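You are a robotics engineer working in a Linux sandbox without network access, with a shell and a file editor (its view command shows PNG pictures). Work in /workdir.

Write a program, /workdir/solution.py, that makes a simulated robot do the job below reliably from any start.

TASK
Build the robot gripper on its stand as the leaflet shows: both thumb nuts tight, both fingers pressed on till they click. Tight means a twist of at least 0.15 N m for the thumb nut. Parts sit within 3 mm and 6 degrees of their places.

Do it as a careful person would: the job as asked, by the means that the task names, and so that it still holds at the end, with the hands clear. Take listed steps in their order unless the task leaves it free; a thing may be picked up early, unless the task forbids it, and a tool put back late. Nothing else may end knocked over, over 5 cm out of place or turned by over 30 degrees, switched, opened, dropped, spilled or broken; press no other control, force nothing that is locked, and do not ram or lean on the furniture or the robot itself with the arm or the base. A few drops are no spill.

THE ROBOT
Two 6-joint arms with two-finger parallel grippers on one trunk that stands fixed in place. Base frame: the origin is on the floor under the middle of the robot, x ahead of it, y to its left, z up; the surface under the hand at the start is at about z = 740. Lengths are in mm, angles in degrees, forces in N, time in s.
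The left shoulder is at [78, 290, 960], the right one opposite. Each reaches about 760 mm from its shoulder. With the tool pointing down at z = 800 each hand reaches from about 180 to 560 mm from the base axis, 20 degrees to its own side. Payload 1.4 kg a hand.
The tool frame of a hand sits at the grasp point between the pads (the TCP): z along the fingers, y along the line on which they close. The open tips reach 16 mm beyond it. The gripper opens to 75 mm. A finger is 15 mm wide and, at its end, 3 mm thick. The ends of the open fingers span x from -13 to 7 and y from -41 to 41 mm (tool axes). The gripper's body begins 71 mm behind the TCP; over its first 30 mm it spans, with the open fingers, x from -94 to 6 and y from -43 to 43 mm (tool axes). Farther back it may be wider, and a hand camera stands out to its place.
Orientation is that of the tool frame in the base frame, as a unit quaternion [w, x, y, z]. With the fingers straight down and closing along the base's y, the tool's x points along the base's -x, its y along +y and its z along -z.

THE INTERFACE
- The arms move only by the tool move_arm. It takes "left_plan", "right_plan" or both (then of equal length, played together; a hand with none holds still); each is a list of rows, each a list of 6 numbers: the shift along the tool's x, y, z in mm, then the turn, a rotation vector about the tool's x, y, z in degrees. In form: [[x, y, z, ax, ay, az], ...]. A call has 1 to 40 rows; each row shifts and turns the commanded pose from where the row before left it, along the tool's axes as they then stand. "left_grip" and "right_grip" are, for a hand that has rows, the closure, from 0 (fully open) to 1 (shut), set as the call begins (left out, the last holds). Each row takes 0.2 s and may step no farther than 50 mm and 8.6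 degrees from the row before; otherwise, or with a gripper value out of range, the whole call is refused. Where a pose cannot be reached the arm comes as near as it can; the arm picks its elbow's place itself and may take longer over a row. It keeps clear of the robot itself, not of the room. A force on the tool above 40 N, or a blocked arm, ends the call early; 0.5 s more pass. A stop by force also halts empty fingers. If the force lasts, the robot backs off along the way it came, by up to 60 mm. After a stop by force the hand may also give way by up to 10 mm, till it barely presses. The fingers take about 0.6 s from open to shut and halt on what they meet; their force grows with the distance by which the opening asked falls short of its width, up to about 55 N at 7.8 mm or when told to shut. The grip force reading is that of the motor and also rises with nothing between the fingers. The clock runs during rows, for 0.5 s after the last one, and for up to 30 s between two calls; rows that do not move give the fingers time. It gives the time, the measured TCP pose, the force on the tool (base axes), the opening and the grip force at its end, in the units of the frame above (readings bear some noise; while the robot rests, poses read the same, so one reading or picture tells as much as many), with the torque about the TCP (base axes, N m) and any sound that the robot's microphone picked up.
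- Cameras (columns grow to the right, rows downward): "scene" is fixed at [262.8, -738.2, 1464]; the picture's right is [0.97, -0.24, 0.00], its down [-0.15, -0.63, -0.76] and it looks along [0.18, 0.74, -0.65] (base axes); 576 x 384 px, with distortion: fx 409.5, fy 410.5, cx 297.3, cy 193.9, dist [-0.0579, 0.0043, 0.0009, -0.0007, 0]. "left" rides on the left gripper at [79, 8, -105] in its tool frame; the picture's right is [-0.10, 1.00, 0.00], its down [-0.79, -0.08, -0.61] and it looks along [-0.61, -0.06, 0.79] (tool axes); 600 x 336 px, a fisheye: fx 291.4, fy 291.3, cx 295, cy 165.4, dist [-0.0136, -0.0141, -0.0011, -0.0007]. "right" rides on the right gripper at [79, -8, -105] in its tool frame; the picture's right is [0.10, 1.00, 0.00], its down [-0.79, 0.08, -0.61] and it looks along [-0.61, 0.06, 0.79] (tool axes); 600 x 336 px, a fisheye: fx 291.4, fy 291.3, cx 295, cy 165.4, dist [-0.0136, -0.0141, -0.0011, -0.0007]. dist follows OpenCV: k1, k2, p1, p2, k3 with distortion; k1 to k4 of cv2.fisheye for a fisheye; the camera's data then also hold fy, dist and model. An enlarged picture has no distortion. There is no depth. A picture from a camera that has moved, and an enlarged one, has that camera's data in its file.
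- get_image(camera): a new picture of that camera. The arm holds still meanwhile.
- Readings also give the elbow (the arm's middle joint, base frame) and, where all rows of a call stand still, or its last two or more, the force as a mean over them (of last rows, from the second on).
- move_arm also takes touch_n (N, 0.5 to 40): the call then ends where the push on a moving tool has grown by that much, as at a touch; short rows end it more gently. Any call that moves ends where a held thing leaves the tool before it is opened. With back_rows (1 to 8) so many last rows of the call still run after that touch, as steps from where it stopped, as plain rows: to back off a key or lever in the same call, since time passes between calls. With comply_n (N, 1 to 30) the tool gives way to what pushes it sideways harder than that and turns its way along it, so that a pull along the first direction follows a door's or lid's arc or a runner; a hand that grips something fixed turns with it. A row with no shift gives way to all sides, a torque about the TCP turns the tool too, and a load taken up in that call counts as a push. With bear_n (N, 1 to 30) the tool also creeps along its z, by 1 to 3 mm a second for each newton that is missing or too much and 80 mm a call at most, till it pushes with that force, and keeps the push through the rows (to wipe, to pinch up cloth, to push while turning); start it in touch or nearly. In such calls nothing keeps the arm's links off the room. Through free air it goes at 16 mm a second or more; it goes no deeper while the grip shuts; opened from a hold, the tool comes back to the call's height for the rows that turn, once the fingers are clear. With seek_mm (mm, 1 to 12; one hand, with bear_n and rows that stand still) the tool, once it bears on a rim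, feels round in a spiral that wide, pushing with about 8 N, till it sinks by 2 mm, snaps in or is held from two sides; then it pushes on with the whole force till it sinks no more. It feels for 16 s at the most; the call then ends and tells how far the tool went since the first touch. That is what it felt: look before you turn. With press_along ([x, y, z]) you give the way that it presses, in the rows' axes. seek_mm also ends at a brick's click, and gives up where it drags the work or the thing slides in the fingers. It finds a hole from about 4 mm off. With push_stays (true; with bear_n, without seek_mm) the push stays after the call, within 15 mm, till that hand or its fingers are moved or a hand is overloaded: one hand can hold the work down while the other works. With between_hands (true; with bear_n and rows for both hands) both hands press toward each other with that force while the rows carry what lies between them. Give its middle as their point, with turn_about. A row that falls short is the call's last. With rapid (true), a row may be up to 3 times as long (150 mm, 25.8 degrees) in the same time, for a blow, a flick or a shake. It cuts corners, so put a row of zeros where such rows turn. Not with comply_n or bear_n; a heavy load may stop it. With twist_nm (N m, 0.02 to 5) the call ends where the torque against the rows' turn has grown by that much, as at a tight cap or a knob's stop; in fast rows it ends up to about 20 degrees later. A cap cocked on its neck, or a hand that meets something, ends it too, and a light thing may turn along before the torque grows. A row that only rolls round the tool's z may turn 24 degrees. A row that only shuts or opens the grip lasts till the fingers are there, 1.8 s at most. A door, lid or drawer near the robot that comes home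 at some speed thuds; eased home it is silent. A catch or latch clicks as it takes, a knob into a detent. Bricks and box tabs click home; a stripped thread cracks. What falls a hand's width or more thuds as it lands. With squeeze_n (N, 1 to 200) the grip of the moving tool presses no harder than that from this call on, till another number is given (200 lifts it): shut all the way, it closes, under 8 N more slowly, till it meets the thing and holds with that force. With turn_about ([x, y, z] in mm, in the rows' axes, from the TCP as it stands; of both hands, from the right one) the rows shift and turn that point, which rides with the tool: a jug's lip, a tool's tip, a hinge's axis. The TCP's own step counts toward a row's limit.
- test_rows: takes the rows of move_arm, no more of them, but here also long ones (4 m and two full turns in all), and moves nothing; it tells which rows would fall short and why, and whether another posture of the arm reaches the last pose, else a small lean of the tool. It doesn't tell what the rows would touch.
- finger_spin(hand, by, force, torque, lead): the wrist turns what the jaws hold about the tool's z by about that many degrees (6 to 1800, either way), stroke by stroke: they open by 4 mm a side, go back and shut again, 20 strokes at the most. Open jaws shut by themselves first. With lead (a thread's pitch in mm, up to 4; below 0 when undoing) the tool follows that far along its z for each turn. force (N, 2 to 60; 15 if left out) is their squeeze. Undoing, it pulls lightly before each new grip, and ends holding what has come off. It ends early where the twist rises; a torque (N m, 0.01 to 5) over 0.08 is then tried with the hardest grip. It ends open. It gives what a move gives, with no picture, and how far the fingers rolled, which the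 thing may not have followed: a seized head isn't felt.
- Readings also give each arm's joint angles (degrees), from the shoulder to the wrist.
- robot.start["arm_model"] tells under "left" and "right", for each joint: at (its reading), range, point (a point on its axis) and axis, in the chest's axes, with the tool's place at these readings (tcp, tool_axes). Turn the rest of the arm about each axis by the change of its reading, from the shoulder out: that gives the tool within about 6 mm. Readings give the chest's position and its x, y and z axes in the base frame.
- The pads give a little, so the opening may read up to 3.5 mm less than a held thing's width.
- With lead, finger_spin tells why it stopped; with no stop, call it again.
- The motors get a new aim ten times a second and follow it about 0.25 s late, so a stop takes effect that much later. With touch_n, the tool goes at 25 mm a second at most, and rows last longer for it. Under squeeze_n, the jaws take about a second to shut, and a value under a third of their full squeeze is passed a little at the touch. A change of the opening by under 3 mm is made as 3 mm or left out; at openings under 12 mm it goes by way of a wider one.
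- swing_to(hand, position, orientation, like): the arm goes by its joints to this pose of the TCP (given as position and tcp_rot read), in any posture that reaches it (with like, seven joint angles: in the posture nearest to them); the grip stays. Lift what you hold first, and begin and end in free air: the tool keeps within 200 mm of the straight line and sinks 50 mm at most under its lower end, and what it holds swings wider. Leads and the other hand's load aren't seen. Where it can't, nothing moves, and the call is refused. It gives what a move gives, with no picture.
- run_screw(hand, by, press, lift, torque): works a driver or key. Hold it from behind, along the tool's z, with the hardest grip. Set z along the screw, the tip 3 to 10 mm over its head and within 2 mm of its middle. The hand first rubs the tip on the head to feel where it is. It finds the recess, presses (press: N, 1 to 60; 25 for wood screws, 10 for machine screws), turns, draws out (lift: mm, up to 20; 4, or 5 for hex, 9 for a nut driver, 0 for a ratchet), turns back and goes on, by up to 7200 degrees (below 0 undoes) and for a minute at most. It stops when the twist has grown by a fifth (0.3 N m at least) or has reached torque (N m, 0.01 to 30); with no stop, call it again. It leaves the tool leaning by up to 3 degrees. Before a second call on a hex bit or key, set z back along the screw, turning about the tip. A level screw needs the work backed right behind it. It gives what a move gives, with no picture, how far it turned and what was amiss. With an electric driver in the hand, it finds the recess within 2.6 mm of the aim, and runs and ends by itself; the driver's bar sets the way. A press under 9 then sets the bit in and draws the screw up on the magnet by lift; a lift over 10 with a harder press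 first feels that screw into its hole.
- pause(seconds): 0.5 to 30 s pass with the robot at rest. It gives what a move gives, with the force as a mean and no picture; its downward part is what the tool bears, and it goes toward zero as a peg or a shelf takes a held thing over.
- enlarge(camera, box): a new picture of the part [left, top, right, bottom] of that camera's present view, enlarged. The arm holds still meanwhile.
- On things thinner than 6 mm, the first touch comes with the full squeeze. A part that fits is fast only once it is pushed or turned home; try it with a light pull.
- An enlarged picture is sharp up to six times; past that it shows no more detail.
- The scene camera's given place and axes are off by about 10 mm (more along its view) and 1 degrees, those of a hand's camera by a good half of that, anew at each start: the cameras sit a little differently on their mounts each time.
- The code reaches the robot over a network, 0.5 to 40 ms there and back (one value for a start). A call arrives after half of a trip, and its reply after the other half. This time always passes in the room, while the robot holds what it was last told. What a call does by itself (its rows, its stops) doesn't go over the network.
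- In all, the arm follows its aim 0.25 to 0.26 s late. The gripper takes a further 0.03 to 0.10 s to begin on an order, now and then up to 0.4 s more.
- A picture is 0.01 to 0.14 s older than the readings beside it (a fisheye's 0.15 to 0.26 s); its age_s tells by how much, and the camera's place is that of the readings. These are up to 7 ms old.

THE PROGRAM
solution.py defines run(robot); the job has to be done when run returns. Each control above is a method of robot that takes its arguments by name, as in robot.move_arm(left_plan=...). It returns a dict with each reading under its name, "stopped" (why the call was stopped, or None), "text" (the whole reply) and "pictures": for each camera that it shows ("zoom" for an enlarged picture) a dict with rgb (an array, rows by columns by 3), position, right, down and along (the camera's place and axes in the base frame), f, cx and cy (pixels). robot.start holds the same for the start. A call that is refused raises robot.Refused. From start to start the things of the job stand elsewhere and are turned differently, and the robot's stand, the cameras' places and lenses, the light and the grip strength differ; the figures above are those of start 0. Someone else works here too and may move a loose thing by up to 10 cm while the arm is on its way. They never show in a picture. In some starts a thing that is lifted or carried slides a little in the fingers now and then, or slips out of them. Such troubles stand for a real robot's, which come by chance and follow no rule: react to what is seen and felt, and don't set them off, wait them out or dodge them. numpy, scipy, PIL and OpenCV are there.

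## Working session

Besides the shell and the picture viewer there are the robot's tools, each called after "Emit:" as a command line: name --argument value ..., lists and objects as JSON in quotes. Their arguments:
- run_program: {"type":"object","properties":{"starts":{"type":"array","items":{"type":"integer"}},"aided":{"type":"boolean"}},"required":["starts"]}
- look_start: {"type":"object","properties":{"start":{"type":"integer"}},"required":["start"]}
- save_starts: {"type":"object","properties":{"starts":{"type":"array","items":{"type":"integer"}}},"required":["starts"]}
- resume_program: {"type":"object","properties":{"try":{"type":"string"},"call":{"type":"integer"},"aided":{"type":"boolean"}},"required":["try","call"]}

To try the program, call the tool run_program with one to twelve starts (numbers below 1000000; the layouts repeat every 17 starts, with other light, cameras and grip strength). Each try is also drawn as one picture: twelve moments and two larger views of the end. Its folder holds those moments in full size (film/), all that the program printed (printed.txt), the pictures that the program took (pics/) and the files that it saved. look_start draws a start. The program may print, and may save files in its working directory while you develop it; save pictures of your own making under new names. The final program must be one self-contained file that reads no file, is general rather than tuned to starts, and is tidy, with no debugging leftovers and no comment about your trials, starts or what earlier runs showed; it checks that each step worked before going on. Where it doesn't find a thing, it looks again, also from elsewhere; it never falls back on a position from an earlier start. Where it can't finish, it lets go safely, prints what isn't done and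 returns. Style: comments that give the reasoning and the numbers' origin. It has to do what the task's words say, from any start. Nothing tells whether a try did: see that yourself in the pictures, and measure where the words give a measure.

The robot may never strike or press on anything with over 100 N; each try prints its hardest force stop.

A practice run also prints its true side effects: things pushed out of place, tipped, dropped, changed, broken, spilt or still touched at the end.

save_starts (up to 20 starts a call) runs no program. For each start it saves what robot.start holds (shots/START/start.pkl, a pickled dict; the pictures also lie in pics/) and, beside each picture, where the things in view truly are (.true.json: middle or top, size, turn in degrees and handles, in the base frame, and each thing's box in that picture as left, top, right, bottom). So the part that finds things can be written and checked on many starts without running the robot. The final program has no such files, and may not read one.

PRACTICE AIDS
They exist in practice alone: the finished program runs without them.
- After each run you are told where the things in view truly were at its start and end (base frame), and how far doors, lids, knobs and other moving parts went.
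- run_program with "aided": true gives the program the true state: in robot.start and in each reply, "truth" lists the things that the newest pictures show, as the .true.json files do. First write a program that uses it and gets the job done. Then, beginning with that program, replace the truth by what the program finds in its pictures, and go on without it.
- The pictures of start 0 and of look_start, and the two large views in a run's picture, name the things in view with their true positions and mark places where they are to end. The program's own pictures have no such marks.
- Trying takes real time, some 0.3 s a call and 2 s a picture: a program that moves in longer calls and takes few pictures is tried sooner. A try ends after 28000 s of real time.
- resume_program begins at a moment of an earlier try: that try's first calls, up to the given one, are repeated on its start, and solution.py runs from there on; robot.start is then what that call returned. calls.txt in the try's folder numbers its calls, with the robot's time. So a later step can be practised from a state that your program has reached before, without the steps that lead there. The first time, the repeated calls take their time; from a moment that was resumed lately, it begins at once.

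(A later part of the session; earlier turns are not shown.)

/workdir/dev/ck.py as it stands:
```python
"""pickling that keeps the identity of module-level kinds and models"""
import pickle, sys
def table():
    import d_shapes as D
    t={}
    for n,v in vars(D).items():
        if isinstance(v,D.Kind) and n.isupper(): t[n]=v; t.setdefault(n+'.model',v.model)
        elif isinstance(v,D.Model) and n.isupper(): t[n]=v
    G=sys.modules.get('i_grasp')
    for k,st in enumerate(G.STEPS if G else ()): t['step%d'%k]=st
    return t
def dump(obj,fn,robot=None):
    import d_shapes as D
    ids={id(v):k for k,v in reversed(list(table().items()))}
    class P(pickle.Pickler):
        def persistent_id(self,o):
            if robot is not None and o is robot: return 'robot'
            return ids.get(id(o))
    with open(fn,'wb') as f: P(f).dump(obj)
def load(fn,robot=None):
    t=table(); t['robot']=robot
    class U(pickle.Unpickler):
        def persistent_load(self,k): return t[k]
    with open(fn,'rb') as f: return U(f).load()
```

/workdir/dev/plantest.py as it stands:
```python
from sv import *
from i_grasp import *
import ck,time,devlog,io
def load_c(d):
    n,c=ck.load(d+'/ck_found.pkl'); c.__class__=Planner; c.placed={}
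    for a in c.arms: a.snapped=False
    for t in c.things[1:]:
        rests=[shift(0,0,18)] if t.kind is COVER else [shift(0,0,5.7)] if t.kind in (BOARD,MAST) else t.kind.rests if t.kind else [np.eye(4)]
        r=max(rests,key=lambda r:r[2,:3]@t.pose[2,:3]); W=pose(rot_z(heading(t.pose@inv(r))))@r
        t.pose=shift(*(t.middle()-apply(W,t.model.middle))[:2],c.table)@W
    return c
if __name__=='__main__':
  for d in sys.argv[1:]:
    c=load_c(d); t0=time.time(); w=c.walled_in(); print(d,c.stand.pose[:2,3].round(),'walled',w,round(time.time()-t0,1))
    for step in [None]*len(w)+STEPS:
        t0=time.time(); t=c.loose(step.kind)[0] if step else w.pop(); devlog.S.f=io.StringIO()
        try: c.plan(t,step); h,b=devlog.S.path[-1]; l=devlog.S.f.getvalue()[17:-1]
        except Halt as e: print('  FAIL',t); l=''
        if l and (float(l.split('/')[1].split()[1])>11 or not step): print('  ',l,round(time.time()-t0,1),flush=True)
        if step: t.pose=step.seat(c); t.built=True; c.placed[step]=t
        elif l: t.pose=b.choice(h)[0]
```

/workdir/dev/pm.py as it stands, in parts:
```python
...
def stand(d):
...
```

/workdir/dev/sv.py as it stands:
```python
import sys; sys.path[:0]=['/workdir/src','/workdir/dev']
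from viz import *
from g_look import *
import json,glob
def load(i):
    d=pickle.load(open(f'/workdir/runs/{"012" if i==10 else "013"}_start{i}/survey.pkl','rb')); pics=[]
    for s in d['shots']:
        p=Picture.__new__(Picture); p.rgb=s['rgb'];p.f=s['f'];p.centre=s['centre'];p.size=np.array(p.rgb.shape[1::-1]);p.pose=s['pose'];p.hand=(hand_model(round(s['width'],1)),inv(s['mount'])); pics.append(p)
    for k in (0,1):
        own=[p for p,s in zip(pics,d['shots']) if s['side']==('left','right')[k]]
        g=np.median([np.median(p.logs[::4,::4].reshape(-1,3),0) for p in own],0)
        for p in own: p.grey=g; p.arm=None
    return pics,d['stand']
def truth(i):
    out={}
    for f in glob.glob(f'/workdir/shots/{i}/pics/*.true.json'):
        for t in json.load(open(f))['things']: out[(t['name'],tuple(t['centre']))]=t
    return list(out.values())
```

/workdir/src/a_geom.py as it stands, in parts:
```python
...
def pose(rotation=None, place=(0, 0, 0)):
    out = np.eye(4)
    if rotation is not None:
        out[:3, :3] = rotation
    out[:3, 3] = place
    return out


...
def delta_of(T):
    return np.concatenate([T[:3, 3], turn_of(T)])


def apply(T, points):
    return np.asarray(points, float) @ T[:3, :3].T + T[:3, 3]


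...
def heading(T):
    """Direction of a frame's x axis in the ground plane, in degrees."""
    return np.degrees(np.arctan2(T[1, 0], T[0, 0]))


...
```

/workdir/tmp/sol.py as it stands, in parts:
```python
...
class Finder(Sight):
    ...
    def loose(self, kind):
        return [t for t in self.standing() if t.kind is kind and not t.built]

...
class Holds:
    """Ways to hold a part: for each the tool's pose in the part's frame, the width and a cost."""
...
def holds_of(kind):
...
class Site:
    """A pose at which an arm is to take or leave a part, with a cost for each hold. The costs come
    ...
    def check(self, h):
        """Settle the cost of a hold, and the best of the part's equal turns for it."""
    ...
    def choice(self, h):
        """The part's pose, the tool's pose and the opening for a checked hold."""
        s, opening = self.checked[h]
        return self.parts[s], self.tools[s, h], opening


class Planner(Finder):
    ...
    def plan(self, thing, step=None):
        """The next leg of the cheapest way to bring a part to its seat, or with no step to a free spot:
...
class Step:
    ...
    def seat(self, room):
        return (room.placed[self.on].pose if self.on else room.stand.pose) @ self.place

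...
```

```bash
cd /workdir; cat > dev/hulltest.py <<'E'
from plantest import *
import glob
from scipy.spatial import ConvexHull
import matplotlib
E
cat > dev/hulltest.py <<'E'
from plantest import *
import glob
ims=[]
for d in sorted(glob.glob('runs/01[456]_start*')):
    try: c=load_c(d)
    except Exception as e: print(d,e); continue
    pts=np.vstack([apply(inv(c.stand.pose)@t.pose,t.model.corners)[:,:2] for t in c.things])
    print(d,c.stand.pose[:2,3].round(),round(heading(c.stand.pose),1),'v min',pts[:,1].min().round(),'u',pts[:,0].min().round(),pts[:,0].max().round())
    im=np.full((240,400,3),255,np.uint8)
    px=lambda p:(np.c_[200+p[:,0]/3.2,120-p[:,1]/3.2]).astype(np.int32)
    cv2.polylines(im,[cv2.convexHull(px(pts))],True,(255,0,0))
    for t in c.things: cv2.fillConvexPoly(im,cv2.convexHull(px(apply(inv(c.stand.pose)@t.pose,t.model.corners))),(0,0,0))
    cv2.polylines(im,[px(np.array([[-600,-275],[600,-275]]))],False,(0,0,255))
    g=np.array([(x,y,740) for x in (240,480) for y in (-340,340)])[[0,1,3,2]]
    cv2.polylines(im,[px(apply(inv(c.stand.pose),g))],True,(0,160,0))
    ims.append(im)
while len(ims)%4: ims.append(ims[0]*0)
cv2.imwrite('tmp/m.png',np.vstack([np.hstack(ims[i:i+4]) for i in range(0,len(ims),4)]))
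E
python dev/hulltest.py
```

```text
runs/014_start11 [466. -45.] -90.0 v min -261.0 u -531.0 372.0
runs/014_start12 [414. -94.] -90.0 v min -239.0 u -522.0 495.0
runs/014_start13 [516.   5.] -90.1 v min -219.0 u -491.0 443.0
runs/014_start9 [466.  53.] -90.2 v min -227.0 u -527.0 463.0
runs/015_start17 [516.   4.] -90.0 v min -239.0 u -508.0 413.0
runs/015_start18 [415. -95.] -89.9 v min -220.0 u -561.0 438.0
runs/015_start19 [465.  55.] -89.9 v min -233.0 u -457.0 408.0
runs/015_start20 [465. -44.] -90.1 v min -228.0 u -473.0 453.0
runs/015_start21 [466. -46.] -90.1 v min -172.0 u -500.0 462.0
runs/015_start22 [465.  57.] -89.9 v min -245.0 u -518.0 347.0
runs/015_start23 [465. 103.] -90.0 v min -263.0 u -519.0 398.0
runs/016_start14 [467.  54.] -90.1 v min -257.0 u -439.0 412.0
runs/016_start15 [517. -46.] -89.9 v min -207.0 u -414.0 468.0
runs/016_start16 [465. -47.] -90.2 v min -227.0 u -515.0 478.0
runs/016_start24 [566. -95.] -90.0 v min -258.0 u -391.0 428.0
runs/016_start25 [416. -46.] -90.0 v min -232.0 u -516.0 411.0
runs/016_start44 [465. -45.] -89.8 v min -252.0 u -400.0 419.0
```

View /workdir/tmp/m.png

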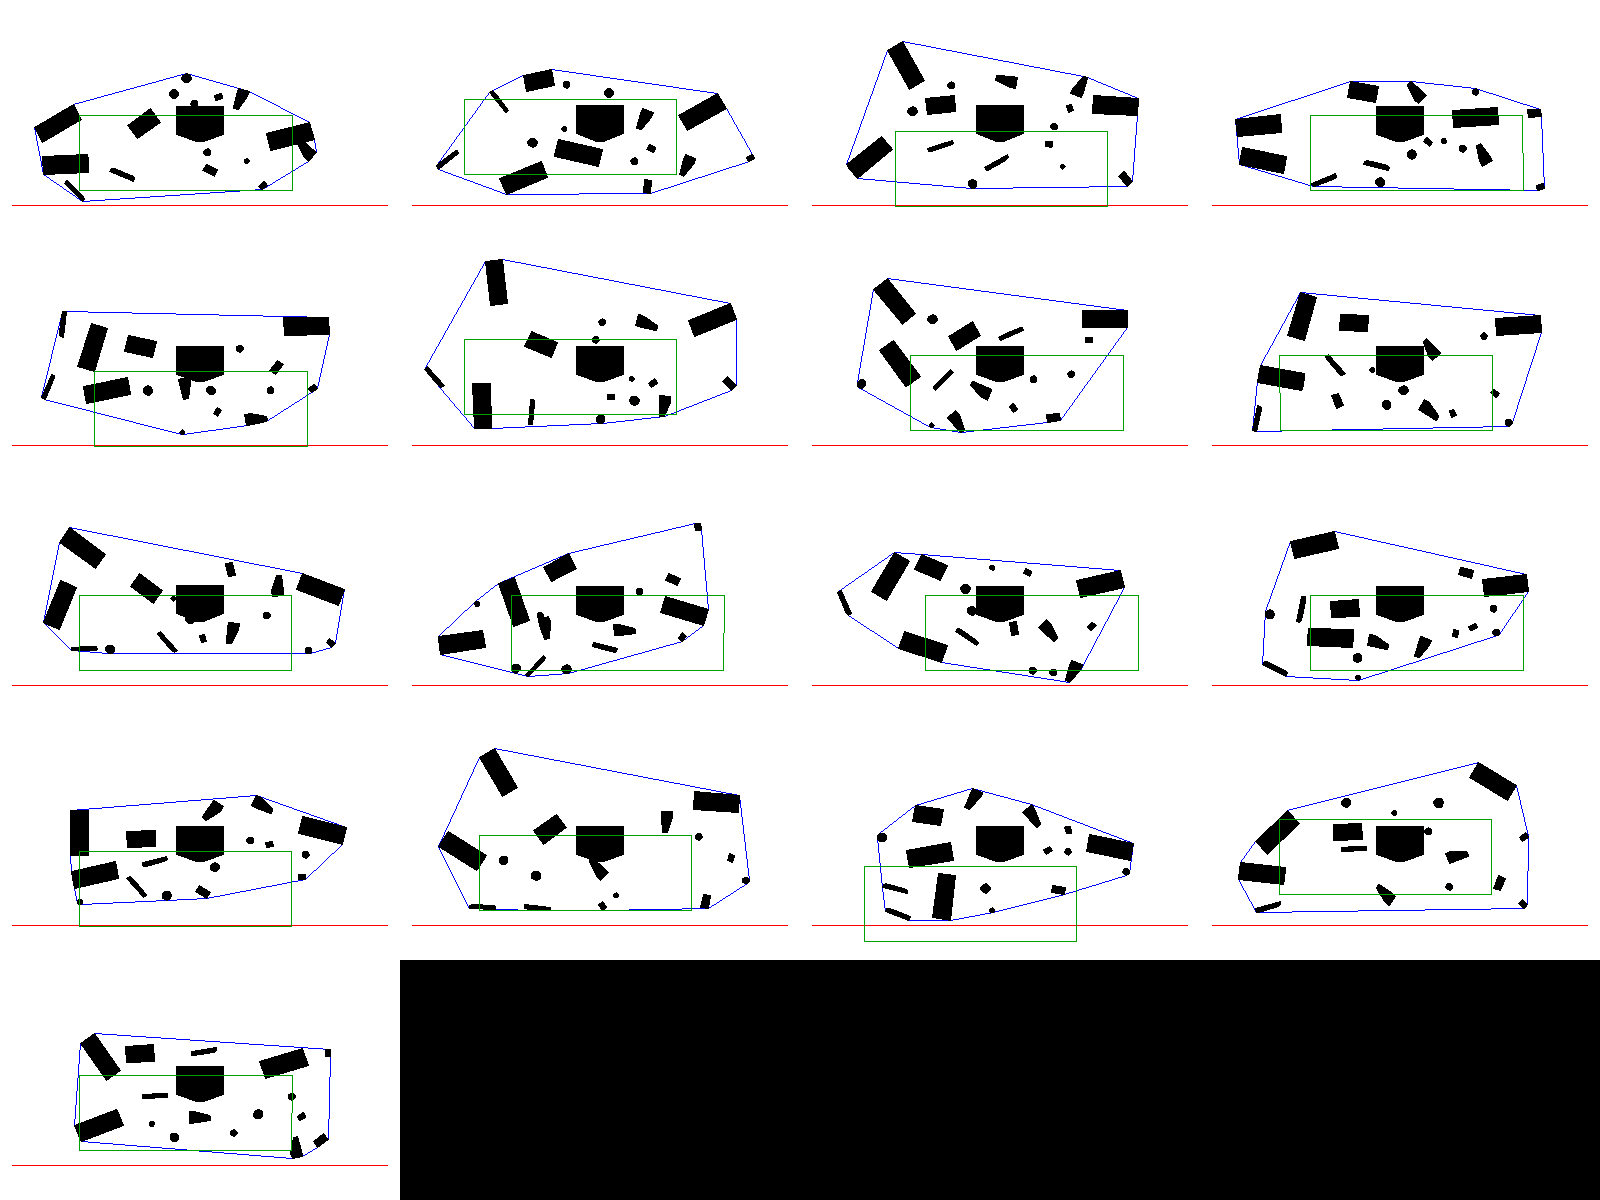

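```bash
cd /workdir; ls runs/044_start102 | head -40; cat dev/lg.sh; grep -n "cover" runs/044_start102/log.txt | head -20 | cut -c1-260
```

```text
calls.txt
ck_0.pkl
ck_1.pkl
ck_2.pkl
ck_3.pkl
ck_4.pkl
ck_5.pkl
ck_6.pkl
ck_7.pkl
ck_8.pkl
ck_fail.pkl
ck_found.pkl
data.pkl
film
film.png
k
log.txt
pics
printed.txt
solution.py
# lg.sh run [from] [to] [grep -v pattern]
f=$(ls -d /workdir/runs/$1*/ | head -1)log.txt
awk -v a=${2:-0} -v b=${3:-99999} '($1+0>=a && $1+0<=b) || $1+0==0' $f | grep -v -E "${4:-ZZZZ}" | sed -E 's/ +/ /g; s/\[ /[/g; s/-?0\. ( |\])/0\1/g; s/\. /  /g; s/ +/ /g; s/ \]/]/g; s/^ //' | cut -c1-230
877: 583  677.4 plan cover@[625, -336, 761]/0.81 9.63 [[r [ 625. -336.] 56 47 4.76 skew 12.81] [r seat 56 50 4.87]]
890: 601  703.8 HALT the cover had to be put down
898: 603  706.2   blob grey [ 270. -324.] [[cover 0.58]]
900: 605  708.5 review [cover@[278, -342, 743]/0.49]
905: 605  708.5   blob grey [ 285. -316.] [[cover 0.92]]
1231:i_grasp.Stuck: the cover never got to its place
```

```bash
cd /workdir; sh dev/lg.sh 044_start102 583 603 'nudge|gate|blob|review'; cat > dev/askew.py <<'E'
from sv import *
from l_main import *
import ck,time,devlog,io
n,c=ck.load('runs/044_start102/ck_8.pkl'); c.__class__=Builder
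t=c.loose(COVER)[0]; step=STEPS[8]
devlog.S.f=sys.stdout
h,site=c.plan(t,step)
part,tool,opening=site.choice(h); arm=site.arm
print('heading',heading(t.pose),'opening',opening,'G',delta_of(inv(tool)@t.pose), 'skew',delta_of(inv(tool)@part@site.holds.tools[h]))
arm.held=t,inv(tool)@t.pose; arm.span=56; arm.width=58; c.shunned=[]
holds=Holds(holds_of(COVER).found+[(inv(arm.held[1]),56,0.)],taken=True)
s=Site(c,arm,t,holds,step.seat(c),0,step); print(s.table[:,-1]); s.check(len(holds.found)-1); print(s.costs[-1])
try: c.plan(t,step)
except Stuck as e: print(e)
E
python dev/askew.py
```

```text
583 677.4 observe [rack:433/0.66 stand:76/0.60 deck:373/0.75 pini:257/0.64 rack:276/0.72 stand:153/0.67 deck:430/0.69 shel:101/0.87 pini:109/0.53] [-0.6 -0.8 0.2 -0.2 0.2 -0.2]
583 677.4 guesses [0.57]
583 677.4 SEATED rack [0.07 1.11 0.18 -0.2 0.18 -0.3] 0.57
583 677.4 checkpoint 8 cpu 82.88
583 677.4 plan cover@[625, -336, 761]/0.81 9.63 [[r [625 -336.] 56 47 4.76 skew 12.81] [r seat 56 50 4.87]]
586 685.5 locate 0 [254] 0.86 [0.25 -0.67 0.81 -0.12 0.24 -0.12]
588 687.6 locate 0 [212] 0.84 [-0.07 0.31 -0.59 -0.28 0.3 0.04]
588 687.6 at grip [4.34 -6.12 5.76 1.14 0.04 -1.08]
590 688.9 locate 0 [219] 0.84 [1.1 -0.6 0.5 -0.47 0.11 0.05]
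590 688.9 at grip [-0.4 6.16 -2.22 -0.4 -0.18 0.37]
592 690.2 locate 0 [206] 0.80 [-0.82 0.37 -0.15 -0.43 0.19 -0.12]
592 690.2 at grip [-0.14 -0.26 -0.2 0.74 -0.06 -0.44]
593 692.7 shut 56.00 56.00 32.30
595 694.4 in hand 0.58 [-1.78 0.15 -0.01 14.06 0.41 -3.48] 56.00
597 698.2 in hand 0.56 [-0.67 -0.09 0.71 -1.75 0.22 -1.09] 56.00
601 703.8 HALT the cover had to be put down
File "/workdir/dev/devrun.py", line 33, in run
c.bring(step.kind,step)
~~~~~~~^^^^^^^^^^^^^^^^
File "/workdir/src/l_main.py", line 101, in bring
raise Stuck(str(trouble or "the %s never got to its place" % kind.name))
i_grasp.Stuck: the cover never got to its place

   0    0.0 plan cover@[625, -336, 761]/0.81 9.63 [[r [ 625. -336.] 56 47 4.76 skew 12.81] [r seat 56 50 4.87]]
heading 90.84212308953732 opening 75.0 G [   3.38   -0.56   11.72 -155.1    -8.86   65.83] skew [ 0.61  1.99  0.21 12.77 -3.98  0.67]
[inf inf]
inf
no grip brings the cover to its place
```

```bash
cd /workdir; cat dev/slidetest.py; cat dev/wutest2.py; cat src/devlog.py; cat dev/wrap.py
```

```text
from kv import *
import time
from devlog import fmt
def search(p,model,G,hiders,eye):
    grid=np.array([(x,0,z) for x in np.arange(-21,22,1.5) for z in np.arange(-12,25,1.5)])
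    slid=[]
    for swing in range(-48,49,4):
        guess=about(PINCH,[0,0,0,0,swing,0])@G
        s,score=best_slide(p,model,eye@guess,grid@eye[:3,:3].T,hiders)
        slid.append((score,shift(*s@eye[:3,:3])@guess))
    out=[]
    for sc,guess in sorted(slid,key=lambda s:-s[0])[:4]:
        result=fit([(p,model,hiders)],lambda v:[eye@about(PINCH,v)@guess],[1.3,0.8,1.3,2,4,2])
        fitted=about(PINCH,result.values)@guess
        ev,lk=judge(p,model,eye@fitted,hiders,result)
        out.append((ev,lk,sc,delta_of(shift(*-PINCH)@fitted@inv(G)@shift(*PINCH)),fitted))
    return out
if __name__=='__main__':
  for a in sys.argv[1:]:
    r,n=a.split(':'); f=sorted(glob.glob(sorted(glob.glob('/workdir/runs/*%s'%r))[-1]+'/k/%04d_*'%int(n)))[0]; p,s=loadk(f)
    eye=p.hand[1]; G=inv(eye)@s[0][1]; t=time.time()
    for o in search(p,s[0][0],G,s[1:],eye): print(a,fmt(o[:4]))
    print(time.time()-t, 'gravity in tool',(p.pose@eye)[2,:3]*-1)
from kv import *
from j_work import *
import re,j_work
from types import SimpleNamespace as NS
num=lambda s:np.array([float(x) for x in re.findall(r'-?\d+\.?\d*(?:e-?\d+)?',s)])
rng=np.random.default_rng(0); out={}
for f in sorted(glob.glob('/workdir/runs/%s*/k/*hand*'%sys.argv[1])):
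    n=int(os.path.basename(f)[:4]); lg=open(f.split('/k/')[0]+'/log.txt').read()
    v=num(re.search(r'\n *%d +[\d.]+ +in hand (.*)'%n,lg).group(1))
    if not re.search(r'\n *%d +[\d.]+ +shut'%(n-2),lg) and n not in (981,400): continue
    p,s=loadk(f); model,T=s[0]; hid=s[1:]; kind=next(k for k in KINDS if k.model is model); eye=p.hand[1]
    G=inv(about(PINCH,v[1:7]))@inv(eye)@T; row=[]; ref=G
    sw=rng.choice([-1,1])*rng.uniform(5,30); sl=rng.uniform(-4,4,2)
    for G0 in (G,about(PINCH,[sl[0],0,sl[1],0,sw,0])@G):
        arm=NS(held=(Thing(kind,np.eye(4)),G0),picture=lambda *a:p,tool=lambda:np.eye(4),mount=lambda:inv(eye),width=0)
        Handler.weigh_up(NS(check_hold=lambda a:0,hiders=lambda *a:hid),arm)
        d=delta_of(shift(*-PINCH)@arm.held[1]@inv(ref)@shift(*PINCH)); row.append('%.1f/%.0f'%(norm(d[:3]),d[4])); ref=arm.held[1]
    out.setdefault(kind.name,[]).append('%d:'%n+'>'.join(row))
for k,v in out.items(): print(k,'  '.join(v))
import numpy as np, pickle, os
np.set_printoptions(precision=2,suppress=True,linewidth=200)
class S: f=None; t=0; n=0; k=0
def fmt(x):
    if isinstance(x,(float,np.floating)): return '%.2f'%x
    if isinstance(x,(list,tuple)): return '['+' '.join(fmt(v) for v in x)+']'
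    return str(x)
def LOG(*a):
    if S.f: print('%4d %6.1f'%(S.n,S.t),*[fmt(x) for x in a],file=S.f,flush=True)
def KEEP(name,picture,solids):
    """store a picture with its fitted models for later viewing"""
    if not S.f: return
    import cv2, ck
    S.k+=1; os.makedirs('k',exist_ok=True)
    d=dict(jpg=cv2.imencode('.jpg',picture.rgb[...,::-1],[1,95])[1],f=picture.f,centre=picture.centre,pose=picture.pose,grey=picture.grey,width=picture.arm.width,mount=picture.arm.mount(),solids=solids)
    ck.dump(d,'k/%04d_%d_%s.pkl'%(S.n,S.k,name.replace(' ','_')))
def DATA(name,**k):
    if S.f: pickle.dump((name,S.n,S.t,k),open('data.pkl','ab'))
import sys,time,json,traceback; sys.path[:0]=['/workdir/src','/workdir/dev']
from devlog import *
import ck
class Counted:
    """counts the calls and keeps the robot's time for the log"""
    def __init__(s,r,n=0): s.r=r; s.start=r.start; s.Refused=r.Refused; S.n=n; S.f=open('log.txt','w'); s.truth=r.start.get('truth')
    def __getattr__(s,name):
        f=getattr(s.r,name)
        def g(**k):
            S.n+=1
            out=f(**k); S.t=out.get('t',S.t)
            if out.get('truth'): s.truth=out['truth']
            if out.get('stopped'): LOG('STOP',name,out['stopped'])
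            extra=[l for l in out.get('text','').split('\n') if not l.startswith(('t:','left_','right_','chest ','stopped:','left joints allow','right joints allow'))]
            if extra and name!='enlarge': LOG('TEXT',extra)
            return out
        return g
def checkpoint(c,name):
    ck.dump((S.n,c),'ck_%s.pkl'%name,c.robot); LOG('checkpoint',name,'cpu',time.process_time())
```

```bash
cd /workdir; grep -n "checkpoint" runs/044_start115/log.txt | tail -4; sh dev/lg.sh 044_start115 0 99999 'nudge|gate|blob|review|observe|guesses|resought|stroke|locate|at grip|watcher' | awk '/checkpoint 13/{f=1} f' | head -70
```

```text
1054:1111 1412.3 checkpoint 12 cpu 136.59
1112:1180 1503.5 checkpoint 13 cpu 147.84
1355:1405 1764.6 checkpoint 14 cpu 171.69
1588:1579 1948.8 checkpoint fail cpu 196.11
1180 1503.5 checkpoint 13 cpu 147.84
1180 1503.5 plan finger pad@[437, -152, 753]/0.85 3.71 [[r [437 -152.] 16 40 0.86] [r seat 16 40 2.86]]
1186 1513.7 shut 14.90 16.00 33.80
1188 1515.4 in hand 0.69 [-2.52 0.52 3.48 -1.02 -4.37 1.08] 14.90
1188 1515.4 plan finger pad@[439, -150, 753]/0.85 2.78 [[r seat 16 36 2.78]]
1192 1523.4 in hand 0.69 [-0.65 0.33 2.02 -0.19 -3.04 -0.88] 14.90
1193 1523.4 HALT out of the right arm's reach
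1193 1523.4 plan finger pad@[515, 26, 943]/0.85 13.78 [[r [360 -280.] 16 33 0.53] [l [360 -280.] 16 50 1.69] [l seat 16 50 4.55]]
1195 1529.3 in hand 0.68 [-0.19 0.09 1.34 -1.1 -2.88 0.35] 14.90
1199 1534.8 plan finger pad@[554, -220, 753]/0.76 12.58 [[r [554 -220.] 16 40 0.86] [r seat 16 40 11.73]]
1209 1547.2 shut 14.90 16.00 29.90
1211 1548.9 in hand 0.66 [-3.02 0.6 3.52 -0.04 -2.88 -0.95] 14.90
1211 1548.9 plan finger pad@[554, -220, 753]/0.76 2.92 [[r seat 16 38 2.92]]
1215 1555.1 in hand 0.77 [1.31 0.09 0.25 -0.91 -4.09 -0.02] 14.90
1216 1555.1 HALT out of the right arm's reach
1216 1555.1 plan finger pad@[510, 30, 945]/0.76 14.30 [[r [260 -130.] 16 33 2.24] [l [260 -130.] 23 40 1.93] [l seat 23 40 2.63]]
1218 1561.7 in hand 0.64 [-0.23 -0.01 0.92 -0.83 -2.44 -0.44] 14.90
1222 1567.2 plan finger pad@[260, -130, 753]/0.76 4.06 [[l [260 -130.] 23 40 0.93] [l seat 23 40 2.63]]
1231 1584.3 shut 21.70 23.00 35.10
1233 1586.0 in hand 0.81 [-1.3 -0.34 1.61 1.07 -7.87 0.48] 21.70
1233 1586.0 plan finger pad@[262, -140, 753]/0.76 11.47 [[l [340 300.] 23 32 0.49] [l [340 300.] 23 40 0.85] [l seat 23 40 2.63]]
1235 1591.5 in hand 0.79 [0.16 -0.22 0.11 -0.73 -2.8 -0.51] 21.70
1239 1597.3 plan finger pad@[340, 300, 753]/0.76 3.98 [[l [340 300.] 23 40 0.85] [l seat 23 40 2.63]]
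1247 1605.5 shut 21.70 23.00 33.10
1249 1607.2 in hand 0.72 [-1.06 -0.5 2.3 -0.52 -9.33 -0.04] 21.70
1249 1607.2 plan finger pad@[336, 305, 753]/0.76 11.43 [[l [340 300.] 23 30 0.46] [l [340 300.] 23 40 0.85] [l seat 23 40 2.63]]
1251 1609.4 in hand 0.84 [-0.13 0.03 0.44 0.19 -1.19 0.12] 21.70
1255 1614.9 plan finger pad@[340, 300, 753]/0.76 3.98 [[l [340 300.] 23 40 0.85] [l seat 23 40 2.63]]
1261 1621.9 shut 21.70 23.00 33.80
1263 1623.6 in hand 0.81 [-1.3 -0.54 2.52 0.04 -9.45 -0.28] 21.70
1263 1623.6 plan finger pad@[337, 305, 753]/0.76 11.43 [[l [340 300.] 23 30 0.46] [l [340 300.] 23 40 0.85] [l seat 23 40 2.63]]
1265 1625.8 in hand 0.83 [-0.12 -0.01 0.52 0.05 -1.18 0.03] 21.70
1269 1631.3 plan finger pad@[340, 300, 753]/0.76 3.98 [[l [340 300.] 23 40 0.85] [l seat 23 40 2.63]]
1277 1639.8 shut 21.70 23.00 33.50
1279 1641.5 in hand 0.83 [-0.46 -0.55 1.73 0.35 -16.72 -0.06] 21.70
1279 1641.5 plan finger pad@[337, 305, 753]/0.76 10.22 [[l [340 300.] 23 23 0.63] [l [340 300.] 16 30 0.44] [l seat 16 30 2.14]]
1281 1644.5 in hand 0.86 [-0.36 0.03 0.39 0.14 1.23 0.05] 21.70
1285 1650.1 plan finger pad@[340, 300, 753]/0.76 2.59 [[l [340 300.] 16 30 0.44] [l seat 16 30 2.14]]
1291 1659.4 shut 14.60 16.00 32.70
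1293 1661.1 in hand 0.76 [-1.66 -0.56 1.8 0.79 -4.35 1.17] 14.60
1293 1661.1 plan finger pad@[331, 303, 753]/0.76 5.47 [[l seat 16 26 5.47]]
1297 1670.6 in hand 0.71 [0.07 0.05 -0.1 0.18 -0.23 0.44] 14.60
1327 1695.6 dip to 16.90 [1.53 -0.9 21.59 0.35 3.17 -0.16] [-5.6 4.2 0]
1329 1695.6 down [0.22 -0.71 21.88 0.4 2.12 0.66]
1356 1725.4 dip to 16.90 [-0.68 -1.47 22.36 -0.07 3.81 0.27] [-2.6 2 1.1]
1358 1725.4 down [-1.06 -1.45 22.85 0.06 3.74 0.51]
1376 1740.4 dip to 16.90 [1.79 0.53 20.97 1.07 0.51 0.32] [-3 2.8 -0.3]
1378 1740.4 down [0.72 0.58 21.33 0.92 -0.2 -0.35]
1396 1758.2 dip to 16.90 [0.78 -0.32 17.58 0.58 1.57 -1.27] [-2.7 1.7 0.2]
1397 1759.3 sink to 11.40 [-0.53 1.23 9.45 0.47 -0.13 -0.18] [8.5 -5.6 1.2]
1398 1760.5 sink to 2.00 [-0.38 0.76 0.36 0.34 -0.09 -0.14] [-1.6 1.4 0.9]
1400 1760.5 down [0.36 -0.36 0.54 -0.31 -0.17 -0.92]
1405 1764.6 SEATED finger pad [1.23 -0.11 0.26 -0.05 -1.09 0.26] 0.78
1405 1764.6 checkpoint 14 cpu 171.69
1405 1764.6 plan finger pad@[360, -280, 753]/0.85 3.46 [[r [360 -280.] 16 30 0.44] [r seat 16 30 3.01]]
1411 1774.4 shut 14.60 16.00 32.20
1413 1776.1 in hand 0.65 [-1.19 0.56 -0.05 -0.58 -0.32 -0.71] 14.60
1413 1776.1 plan finger pad@[360, -290, 753]/0.85 2.94 [[r seat 16 30 2.94]]
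1418 1787.7 in hand 0.64 [-0.03 0.07 0.15 -0.48 -0.38 -0.26] 14.60
1419 1787.7 HALT out of the right arm's reach
1419 1787.7 plan finger pad@[514, -13, 941]/0.85 13.52 [[r [360 -280.] 16 27 0.35] [l [360 -280.] 16 50 1.69] [l seat 16 50 4.48]]
1421 1793.0 in hand 0.64 [-0.57 -0.05 1.83 0.59 -6.48 0.3] 14.60
1425 1798.8 plan finger pad@[360, -280, 753]/0.85 6.17 [[l [360 -280.] 16 50 1.69] [l seat 16 50 4.48]]
1434 1814.4 shut 14.60 16.00 33.50
1436 1816.1 in hand 0.60 [-0.34 0.57 -0.67 -0.1 0.14 0.55] 14.60
1436 1816.1 plan finger pad@[359, -284, 753]/0.85 5.00 [[l seat 16 50 5.00]]
1442 1837.1 in hand 0.69 [0.04 0.04 -0.01 -0.15 0.13 -0.33] 14.60
1448 1841.0 dip to 16.90 [0.59 0.91 20.7 0.26 0.16 -0.1] [-4.3 5.3 2]
1450 1841.0 down [-0.01 -0.01 21.24 0.11 0.07 -0.52]
1459 1848.0 dip to 16.90 [0.83 0.8 20.77 0.23 0.25 0.29] [-4.1 4.3 1.5]
```

```bash
cd /workdir; cat dev/pz.py; python dev/pz.py 115:1185 115:1188 115:1192 115:1195 115:1246 115:1249 115:1251 115:1279 cols=4 size=400 g=.5
```

```text
"""crops of the first solid in kept pictures, brightened: pz.py run:n run:n ... [ov=1]"""
from kv import *
o=dict(a.split('=') for a in sys.argv[1:] if '=' in a); ims=[]; labs=[]
for a in sys.argv[1:]:
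    if '=' in a: continue
    r,n=a.split(':'); n,j=(n.split('.')+['0'])[:2]; f=sorted(glob.glob(sorted(glob.glob('/workdir/runs/*%s'%r))[-1]+'/k/%04d_*'%int(n)))[int(j)]; p,s=loadk(f)
    size=int(o.get('size',420))
    if o.get('ov'): im=overlay(p,s[:1],crop=size,gamma=.45,others=s[1:])
    else:
        m=copy(s[0][0]); m.pieces=[]; im=overlay(p,[(m,s[0][1])],crop=size,gamma=float(o.get('g',.4)))
    ims.append(im); labs.append(a+' '+os.path.basename(f)[:4])
mont(ims,int(o.get('cols',3)),labels=labs)
```

View /workdir/tmp/m.png

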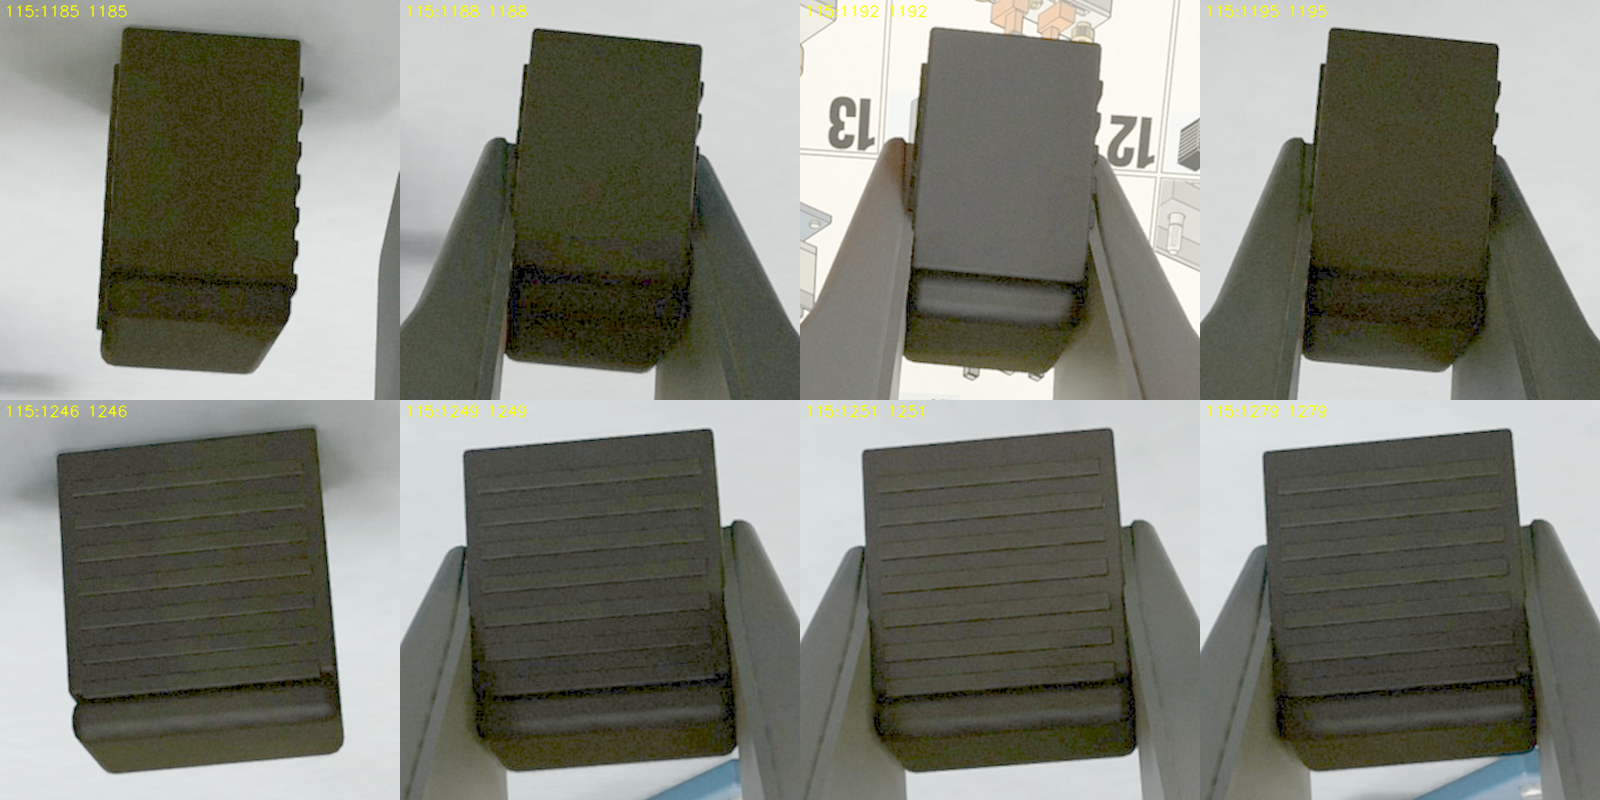

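```bash
cd /workdir; sed -n 95,294p src/a_geom.py
```

```text
    return np.degrees(np.arccos(np.clip(T[2, 2], -1, 1)))


# ----------------------------------------------------------------------------------------------
# Solid models: unions of convex pieces, less convex holes.
# ----------------------------------------------------------------------------------------------

EDGE_STEP = 0.7  # mm between the points that stand for an edge


class Hull:
    """A convex piece given by its corners."""

    def __init__(self, corners, tint=None, drawn=True, smooth=False):
        self.corners, self.tint, self.drawn, self.smooth = np.array(corners, float), tint, drawn, smooth
        self.hull = ConvexHull(self.corners)
        planes = self.hull.equations
        self.planes = planes[np.unique(planes.round(5), axis=0, return_index=True)[1]]

    def depth(self, points):
        """How far points lie outside (below 0: inside)."""
        return (points @ self.planes[:, :3].T + self.planes[:, 3]).max(-1)

    def span(self, eye, rays):
        """Where the lines eye + t * ray enter and leave the piece."""
        slope = self.planes[:, :3] @ rays.T
        slope[np.abs(slope) < 1e-12] = 1e-12
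        t = -(self.planes[:, :3] @ eye + self.planes[:, 3])[:, None] / slope
        return np.where(slope < 0, t, -1e9).max(0), np.where(slope > 0, t, 1e9).min(0)

    @cached_property
    def ridges(self):
        """Points along the edges, their directions, and the planes of the two faces that meet there."""
        hull, found = self.hull, []
        for i, face in enumerate(hull.simplices):
            for k, j in enumerate(hull.neighbors[i]):
                if j > i and hull.equations[i, :3] @ hull.equations[j, :3] < (0.9999 if self.smooth else 0.98):
                    a, b = self.corners[np.delete(face, k)]
                    n = max(1, int(norm(b - a) / EDGE_STEP))
                    found += [(a + (s + 0.5) / n * (b - a), unit(b - a), hull.equations[[i, j]]) for s in range(n)]
        return [np.array(v) for v in zip(*found)]

    def edges(self):
        return [] if self.smooth else [self.ridges[:2]]

    def outline(self, eye):
        """A smooth piece shows an edge only where the line of sight grazes it."""
        if not self.smooth:
            return []
        points, along, planes = self.ridges
        grazed = (planes @ np.r_[eye, 1]).prod(1) < 0
        return [(points[grazed], along[grazed])]

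    def skin(self, step):
        for a, b, c in self.corners[self.hull.simplices]:
            n = int(max(norm(b - a), norm(c - a), norm(c - b)) / step) + 1
            i, j = np.array([(i, j) for i in range(n + 1) for j in range(n + 1 - i)]).T[:, :, None] / n
            yield a + i * (b - a) + j * (c - a)


class Rod:
    """An upright cylinder, or a cone's stump where a top radius is given."""

    def __init__(self, x, y, radius, z0, z1, tint=None, top=None, drawn=True):
        self.xy, self.z0, self.z1, self.tint, self.drawn = np.array([x, y], float), z0, z1, tint, drawn
        self.r0, self.r1 = radius, radius if top is None else top
        self.corners = np.vstack([self.ring(self.r0, z0, 12)[0], self.ring(self.r1, z1, 12)[0]])

    def ring(self, radius, z, n):
        a = np.arange(n) * 2 * np.pi / n
        return (np.c_[self.xy + radius * np.c_[np.cos(a), np.sin(a)], np.full(n, z)],
                np.c_[-np.sin(a), np.cos(a), np.zeros(n)])

    def radius(self, z):
        return self.r0 + (self.r1 - self.r0) * (z - self.z0) / (self.z1 - self.z0)

    def depth(self, points):
        z = points[..., 2]
        return np.maximum(norm(points[..., :2] - self.xy) - self.radius(z), np.maximum(self.z0 - z, z - self.z1))

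    def span(self, eye, rays):
        e, flat = eye[:2] - self.xy, rays[:, :2]
        a = np.maximum((flat * flat).sum(1), 1e-12)
        mid = -(flat @ e) / a
        square = mid * mid - (e @ e - min(self.r0, self.r1) ** 2) / a
        half = np.where(square > 0, np.sqrt(np.abs(square)), -1.0)
        dz = np.where(np.abs(rays[:, 2]) < 1e-12, 1e-12, rays[:, 2])
        ta, tb = (self.z0 - eye[2]) / dz, (self.z1 - eye[2]) / dz
        return np.maximum(mid - half, np.minimum(ta, tb)), np.minimum(mid + half, np.maximum(ta, tb))

    def edges(self):
        for radius, z in ((self.r0, self.z0), (self.r1, self.z1)):
            yield self.ring(radius, z, 4 * max(3, int(np.pi * radius / EDGE_STEP / 2)))

    def outline(self, eye):
        """The two lines along which the line of sight grazes the side."""
        e = eye[:2] - self.xy
        far = norm(e)
        if far <= self.r0 or self.r0 != self.r1:
            return []
        n = max(1, int((self.z1 - self.z0) / EDGE_STEP))
        z = self.z0 + (np.arange(n) + 0.5) * (self.z1 - self.z0) / n
        angles = np.arctan2(e[1], e[0]) + np.array([-1, 1]) * np.arccos(self.r0 / far)
        return [(np.c_[np.tile(self.xy + self.r0 * np.array([np.cos(a), np.sin(a)]), (n, 1)), z],
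                 np.tile([0.0, 0.0, 1.0], (n, 1))) for a in angles]

    def skin(self, step):
        for z in np.linspace(self.z0, self.z1, int((self.z1 - self.z0) / step) + 2):
            for radius in np.arange(self.radius(z), 0, -step)[:None if z in (self.z0, self.z1) else 1]:
                yield self.ring(radius, z, int(2 * np.pi * radius / step) + 3)[0]


def block(x, y, z, tint=None, taper=0.0, drawn=True):
    """A box over the three ranges (one number: plus and minus that); taper draws its top face in."""
    (x0, x1), (y0, y1) = [(-r, r) if np.isscalar(r) else r for r in (x, y)]
    return Hull([(a, b, h) for h, d in ((z[0], 0.0), (z[1], taper))
                 for a in (x0 + d, x1 - d) for b in (y0 + d, y1 - d)], tint, drawn)


def pebble(x, y, z, radius, tint):
    """A block with rounded edges."""
    core = block(x - radius, y - radius, (z[0] + radius, z[1] - radius)).corners
    ways = unit(np.array([w for w in product((-1, 0, 1), repeat=3) if any(w)], float))
    outward = np.sign(core - core.mean(0))
    return Hull([c + radius * w for c, s in zip(core, outward) for w in ways if (w * s >= 0).all()], tint, smooth=True)


class Model:
    """The shape of a thing, with the creases and outlines that a picture would show."""

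    def __init__(self, pieces, holes=()):
        self.pieces, self.holes = list(pieces), list(holes)
        self.corners = np.vstack([p.corners for p in self.pieces])
        self.low, self.high = self.corners.min(0), self.corners.max(0)
        self.middle = (self.low + self.high) / 2
        self.radius = norm(self.corners - self.middle).max()
        self.cuts = [[h for h in self.holes if (h.corners.min(0) < p.corners.max(0)).all()
                      and (h.corners.max(0) > p.corners.min(0)).all()] for p in self.pieces]
        self._creases = self._skin = None

    def depth(self, points):
        return np.min([piece.depth(points) for piece in self.pieces], 0)

    def skin(self):
        """Points all over the surface, no more than about 3 mm apart."""
        if self._skin is None:
            points = np.vstack([p for piece in self.pieces for p in piece.skin(2.0)])
            points = points[self.depth(points) > -0.5]
            for hole in self.holes:
                points = points[hole.depth(points) > 0.01]
            outward = np.argsort(-norm(points - self.middle))
            self._skin = points[outward][np.unique(np.floor(points[outward] / 2.5), axis=0, return_index=True)[1]]
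        return self._skin

    def piece_at(self, points):
        """Index of the piece that holds each point, or -1."""
        index = np.full(points.shape[:-1], -1)
        for i, piece in enumerate(self.pieces):
            index[piece.depth(points) < 0] = i
        for hole in self.holes:
            index[hole.depth(points) < 0] = -1
        return index

    def creases(self):
        """Points and directions of the pieces' edges, less those buried or lying in a plain face."""
        if self._creases is None:
            found = [e for p in self.pieces + self.holes if p.drawn for e in p.edges()]
            points, along = (np.vstack(v) for v in zip(*found))
            side = unit(np.cross(along, [0.31, 0.57, 0.76]))
            angle = np.arange(16)[:, None, None] * np.pi / 8 + 0.01
            ring = self.piece_at(points + 0.1 * (np.cos(angle) * side + np.sin(angle) * np.cross(along, side)))
            filled = (ring >= 0).sum(0)
            names = [p.tint for p in self.pieces]
            tint = np.array([names.index(n) for n in names])[ring]
            mixed = np.where(ring >= 0, tint, -1).max(0) != np.where(ring >= 0, tint, 999).min(0)
            keep = (filled > 0) & (filled < 16) & ((filled != 8) | mixed)
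            self._creases = points[keep], along[keep]
        return self._creases

    def lines(self, eye):
        found = [self.creases()] + [o for p in self.pieces if p.drawn for o in p.outline(eye)]
        return (np.vstack(v) for v in zip(*found))

    def hit(self, eye, rays):
        """For lines eye + t * ray: t at the first solid met (inf: none), and that piece's index."""
        first, which = np.full(len(rays), np.inf), np.full(len(rays), -1)
        to = self.middle - eye
        near = np.flatnonzero((rays @ to) ** 2 > (to @ to - self.radius ** 2) * (rays * rays).sum(1))
        if len(near):
            rays, best, index = rays[near], first[near], which[near]
            gaps = {id(h): h.span(eye, rays) for h in self.holes}
            for i, (piece, cuts) in enumerate(zip(self.pieces, self.cuts)):
                enter, leave = piece.span(eye, rays)
                for hole in cuts + cuts[:-1]:
                    a, b = gaps[id(hole)]
                    enter = np.where((a <= enter) & (b > enter), b, enter)
                met = (leave > enter + 1e-4) & (enter < best) & (leave > 0)
                best[met], index[met] = enter[met], i
            first[near], which[near] = best, index
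        return first, which
```

```bash
cd /workdir; python dev/pz.py 115:1185 115:1188 115:1192 115:1195 115:1246 115:1249 115:1251 115:1279 cols=4 size=400 ov=1; cat dev/padfit2.py | head -50
```

```text
from rivtest import *
from types import SimpleNamespace as NS
def pad(g):
    return Model([Hull(np.vstack([block(g.hx,g.hy,(0,g.z1)).corners,block(g.rx,9.9,(2.5,21)).corners]),'black',smooth=True),pebble(g.cx,g.cy,(g.z2,g.z3),g.r,'black')],[block(g.ox,g.oy,(-1,g.z1))])
d=dict(rx=8.35,hx=7.8,hy=11.35,z1=22.8,cx=7.85,cy=11.35,z2=22.8,z3=25.6,ox=5.1,oy=8.6,r=1.1)
use=[];m=pad(NS(**d))
F=lambda r,n:glob.glob('/workdir/runs/042_start%d/k/%04d_*'%(r,n))[0]
for r,n,flip in [(103,685,0),(103,687,0),(103,699,0),(103,701,0),(103,722,0),(103,724,0),(103,778,0),(106,939,0),(106,941,0),(106,943,0),(106,1049,0),(106,1051,0),(110,761,0),(110,763,0),(110,765,0),(110,795,0),(110,809,0),(110,811,0),(106,1073,1),(106,1075,1),(106,1077,1)]:
    p,s=loadk(F(r,n)); o=s[1:]; G=p.pose@s[0][1]
    if flip and G[2,2]>0: G=rivals(PAD,G)[0]
    W,res=loc(p,m,G,o,5,[3,3,3,2,2,4]); W0,res0=loc(p,PAD.model,G,o,5,[3,3,3,2,2,4])
    print(n,'%.2f %d (old %.2f %d) %.1f'%(res.share,res.counts[0],res0.share,res0.counts[0],G[2,2]),end='; ')
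    use.append((p,inv(p.pose)@W,o))
import viz
ve=viz.visible_edges; hid={id(u[0]):u[2] for u in use}
viz.visible_edges=lambda p,m,T,o,spacing: ve(p,m,T,hid[id(p)],spacing)
d,Ts=dimfit(lambda d:pad(NS(**d)),d,['hx','rx','z2','cx','cy','z3','ox','oy'],[u[0] for u in use],[u[1] for u in use],iters=4,reach=(6,4,4,3))
mont([overlay(u[0],[(pad(NS(**d)),T)],crop=330,gamma=.45) for u,T in zip(use,Ts)][::2][:12],4)
```

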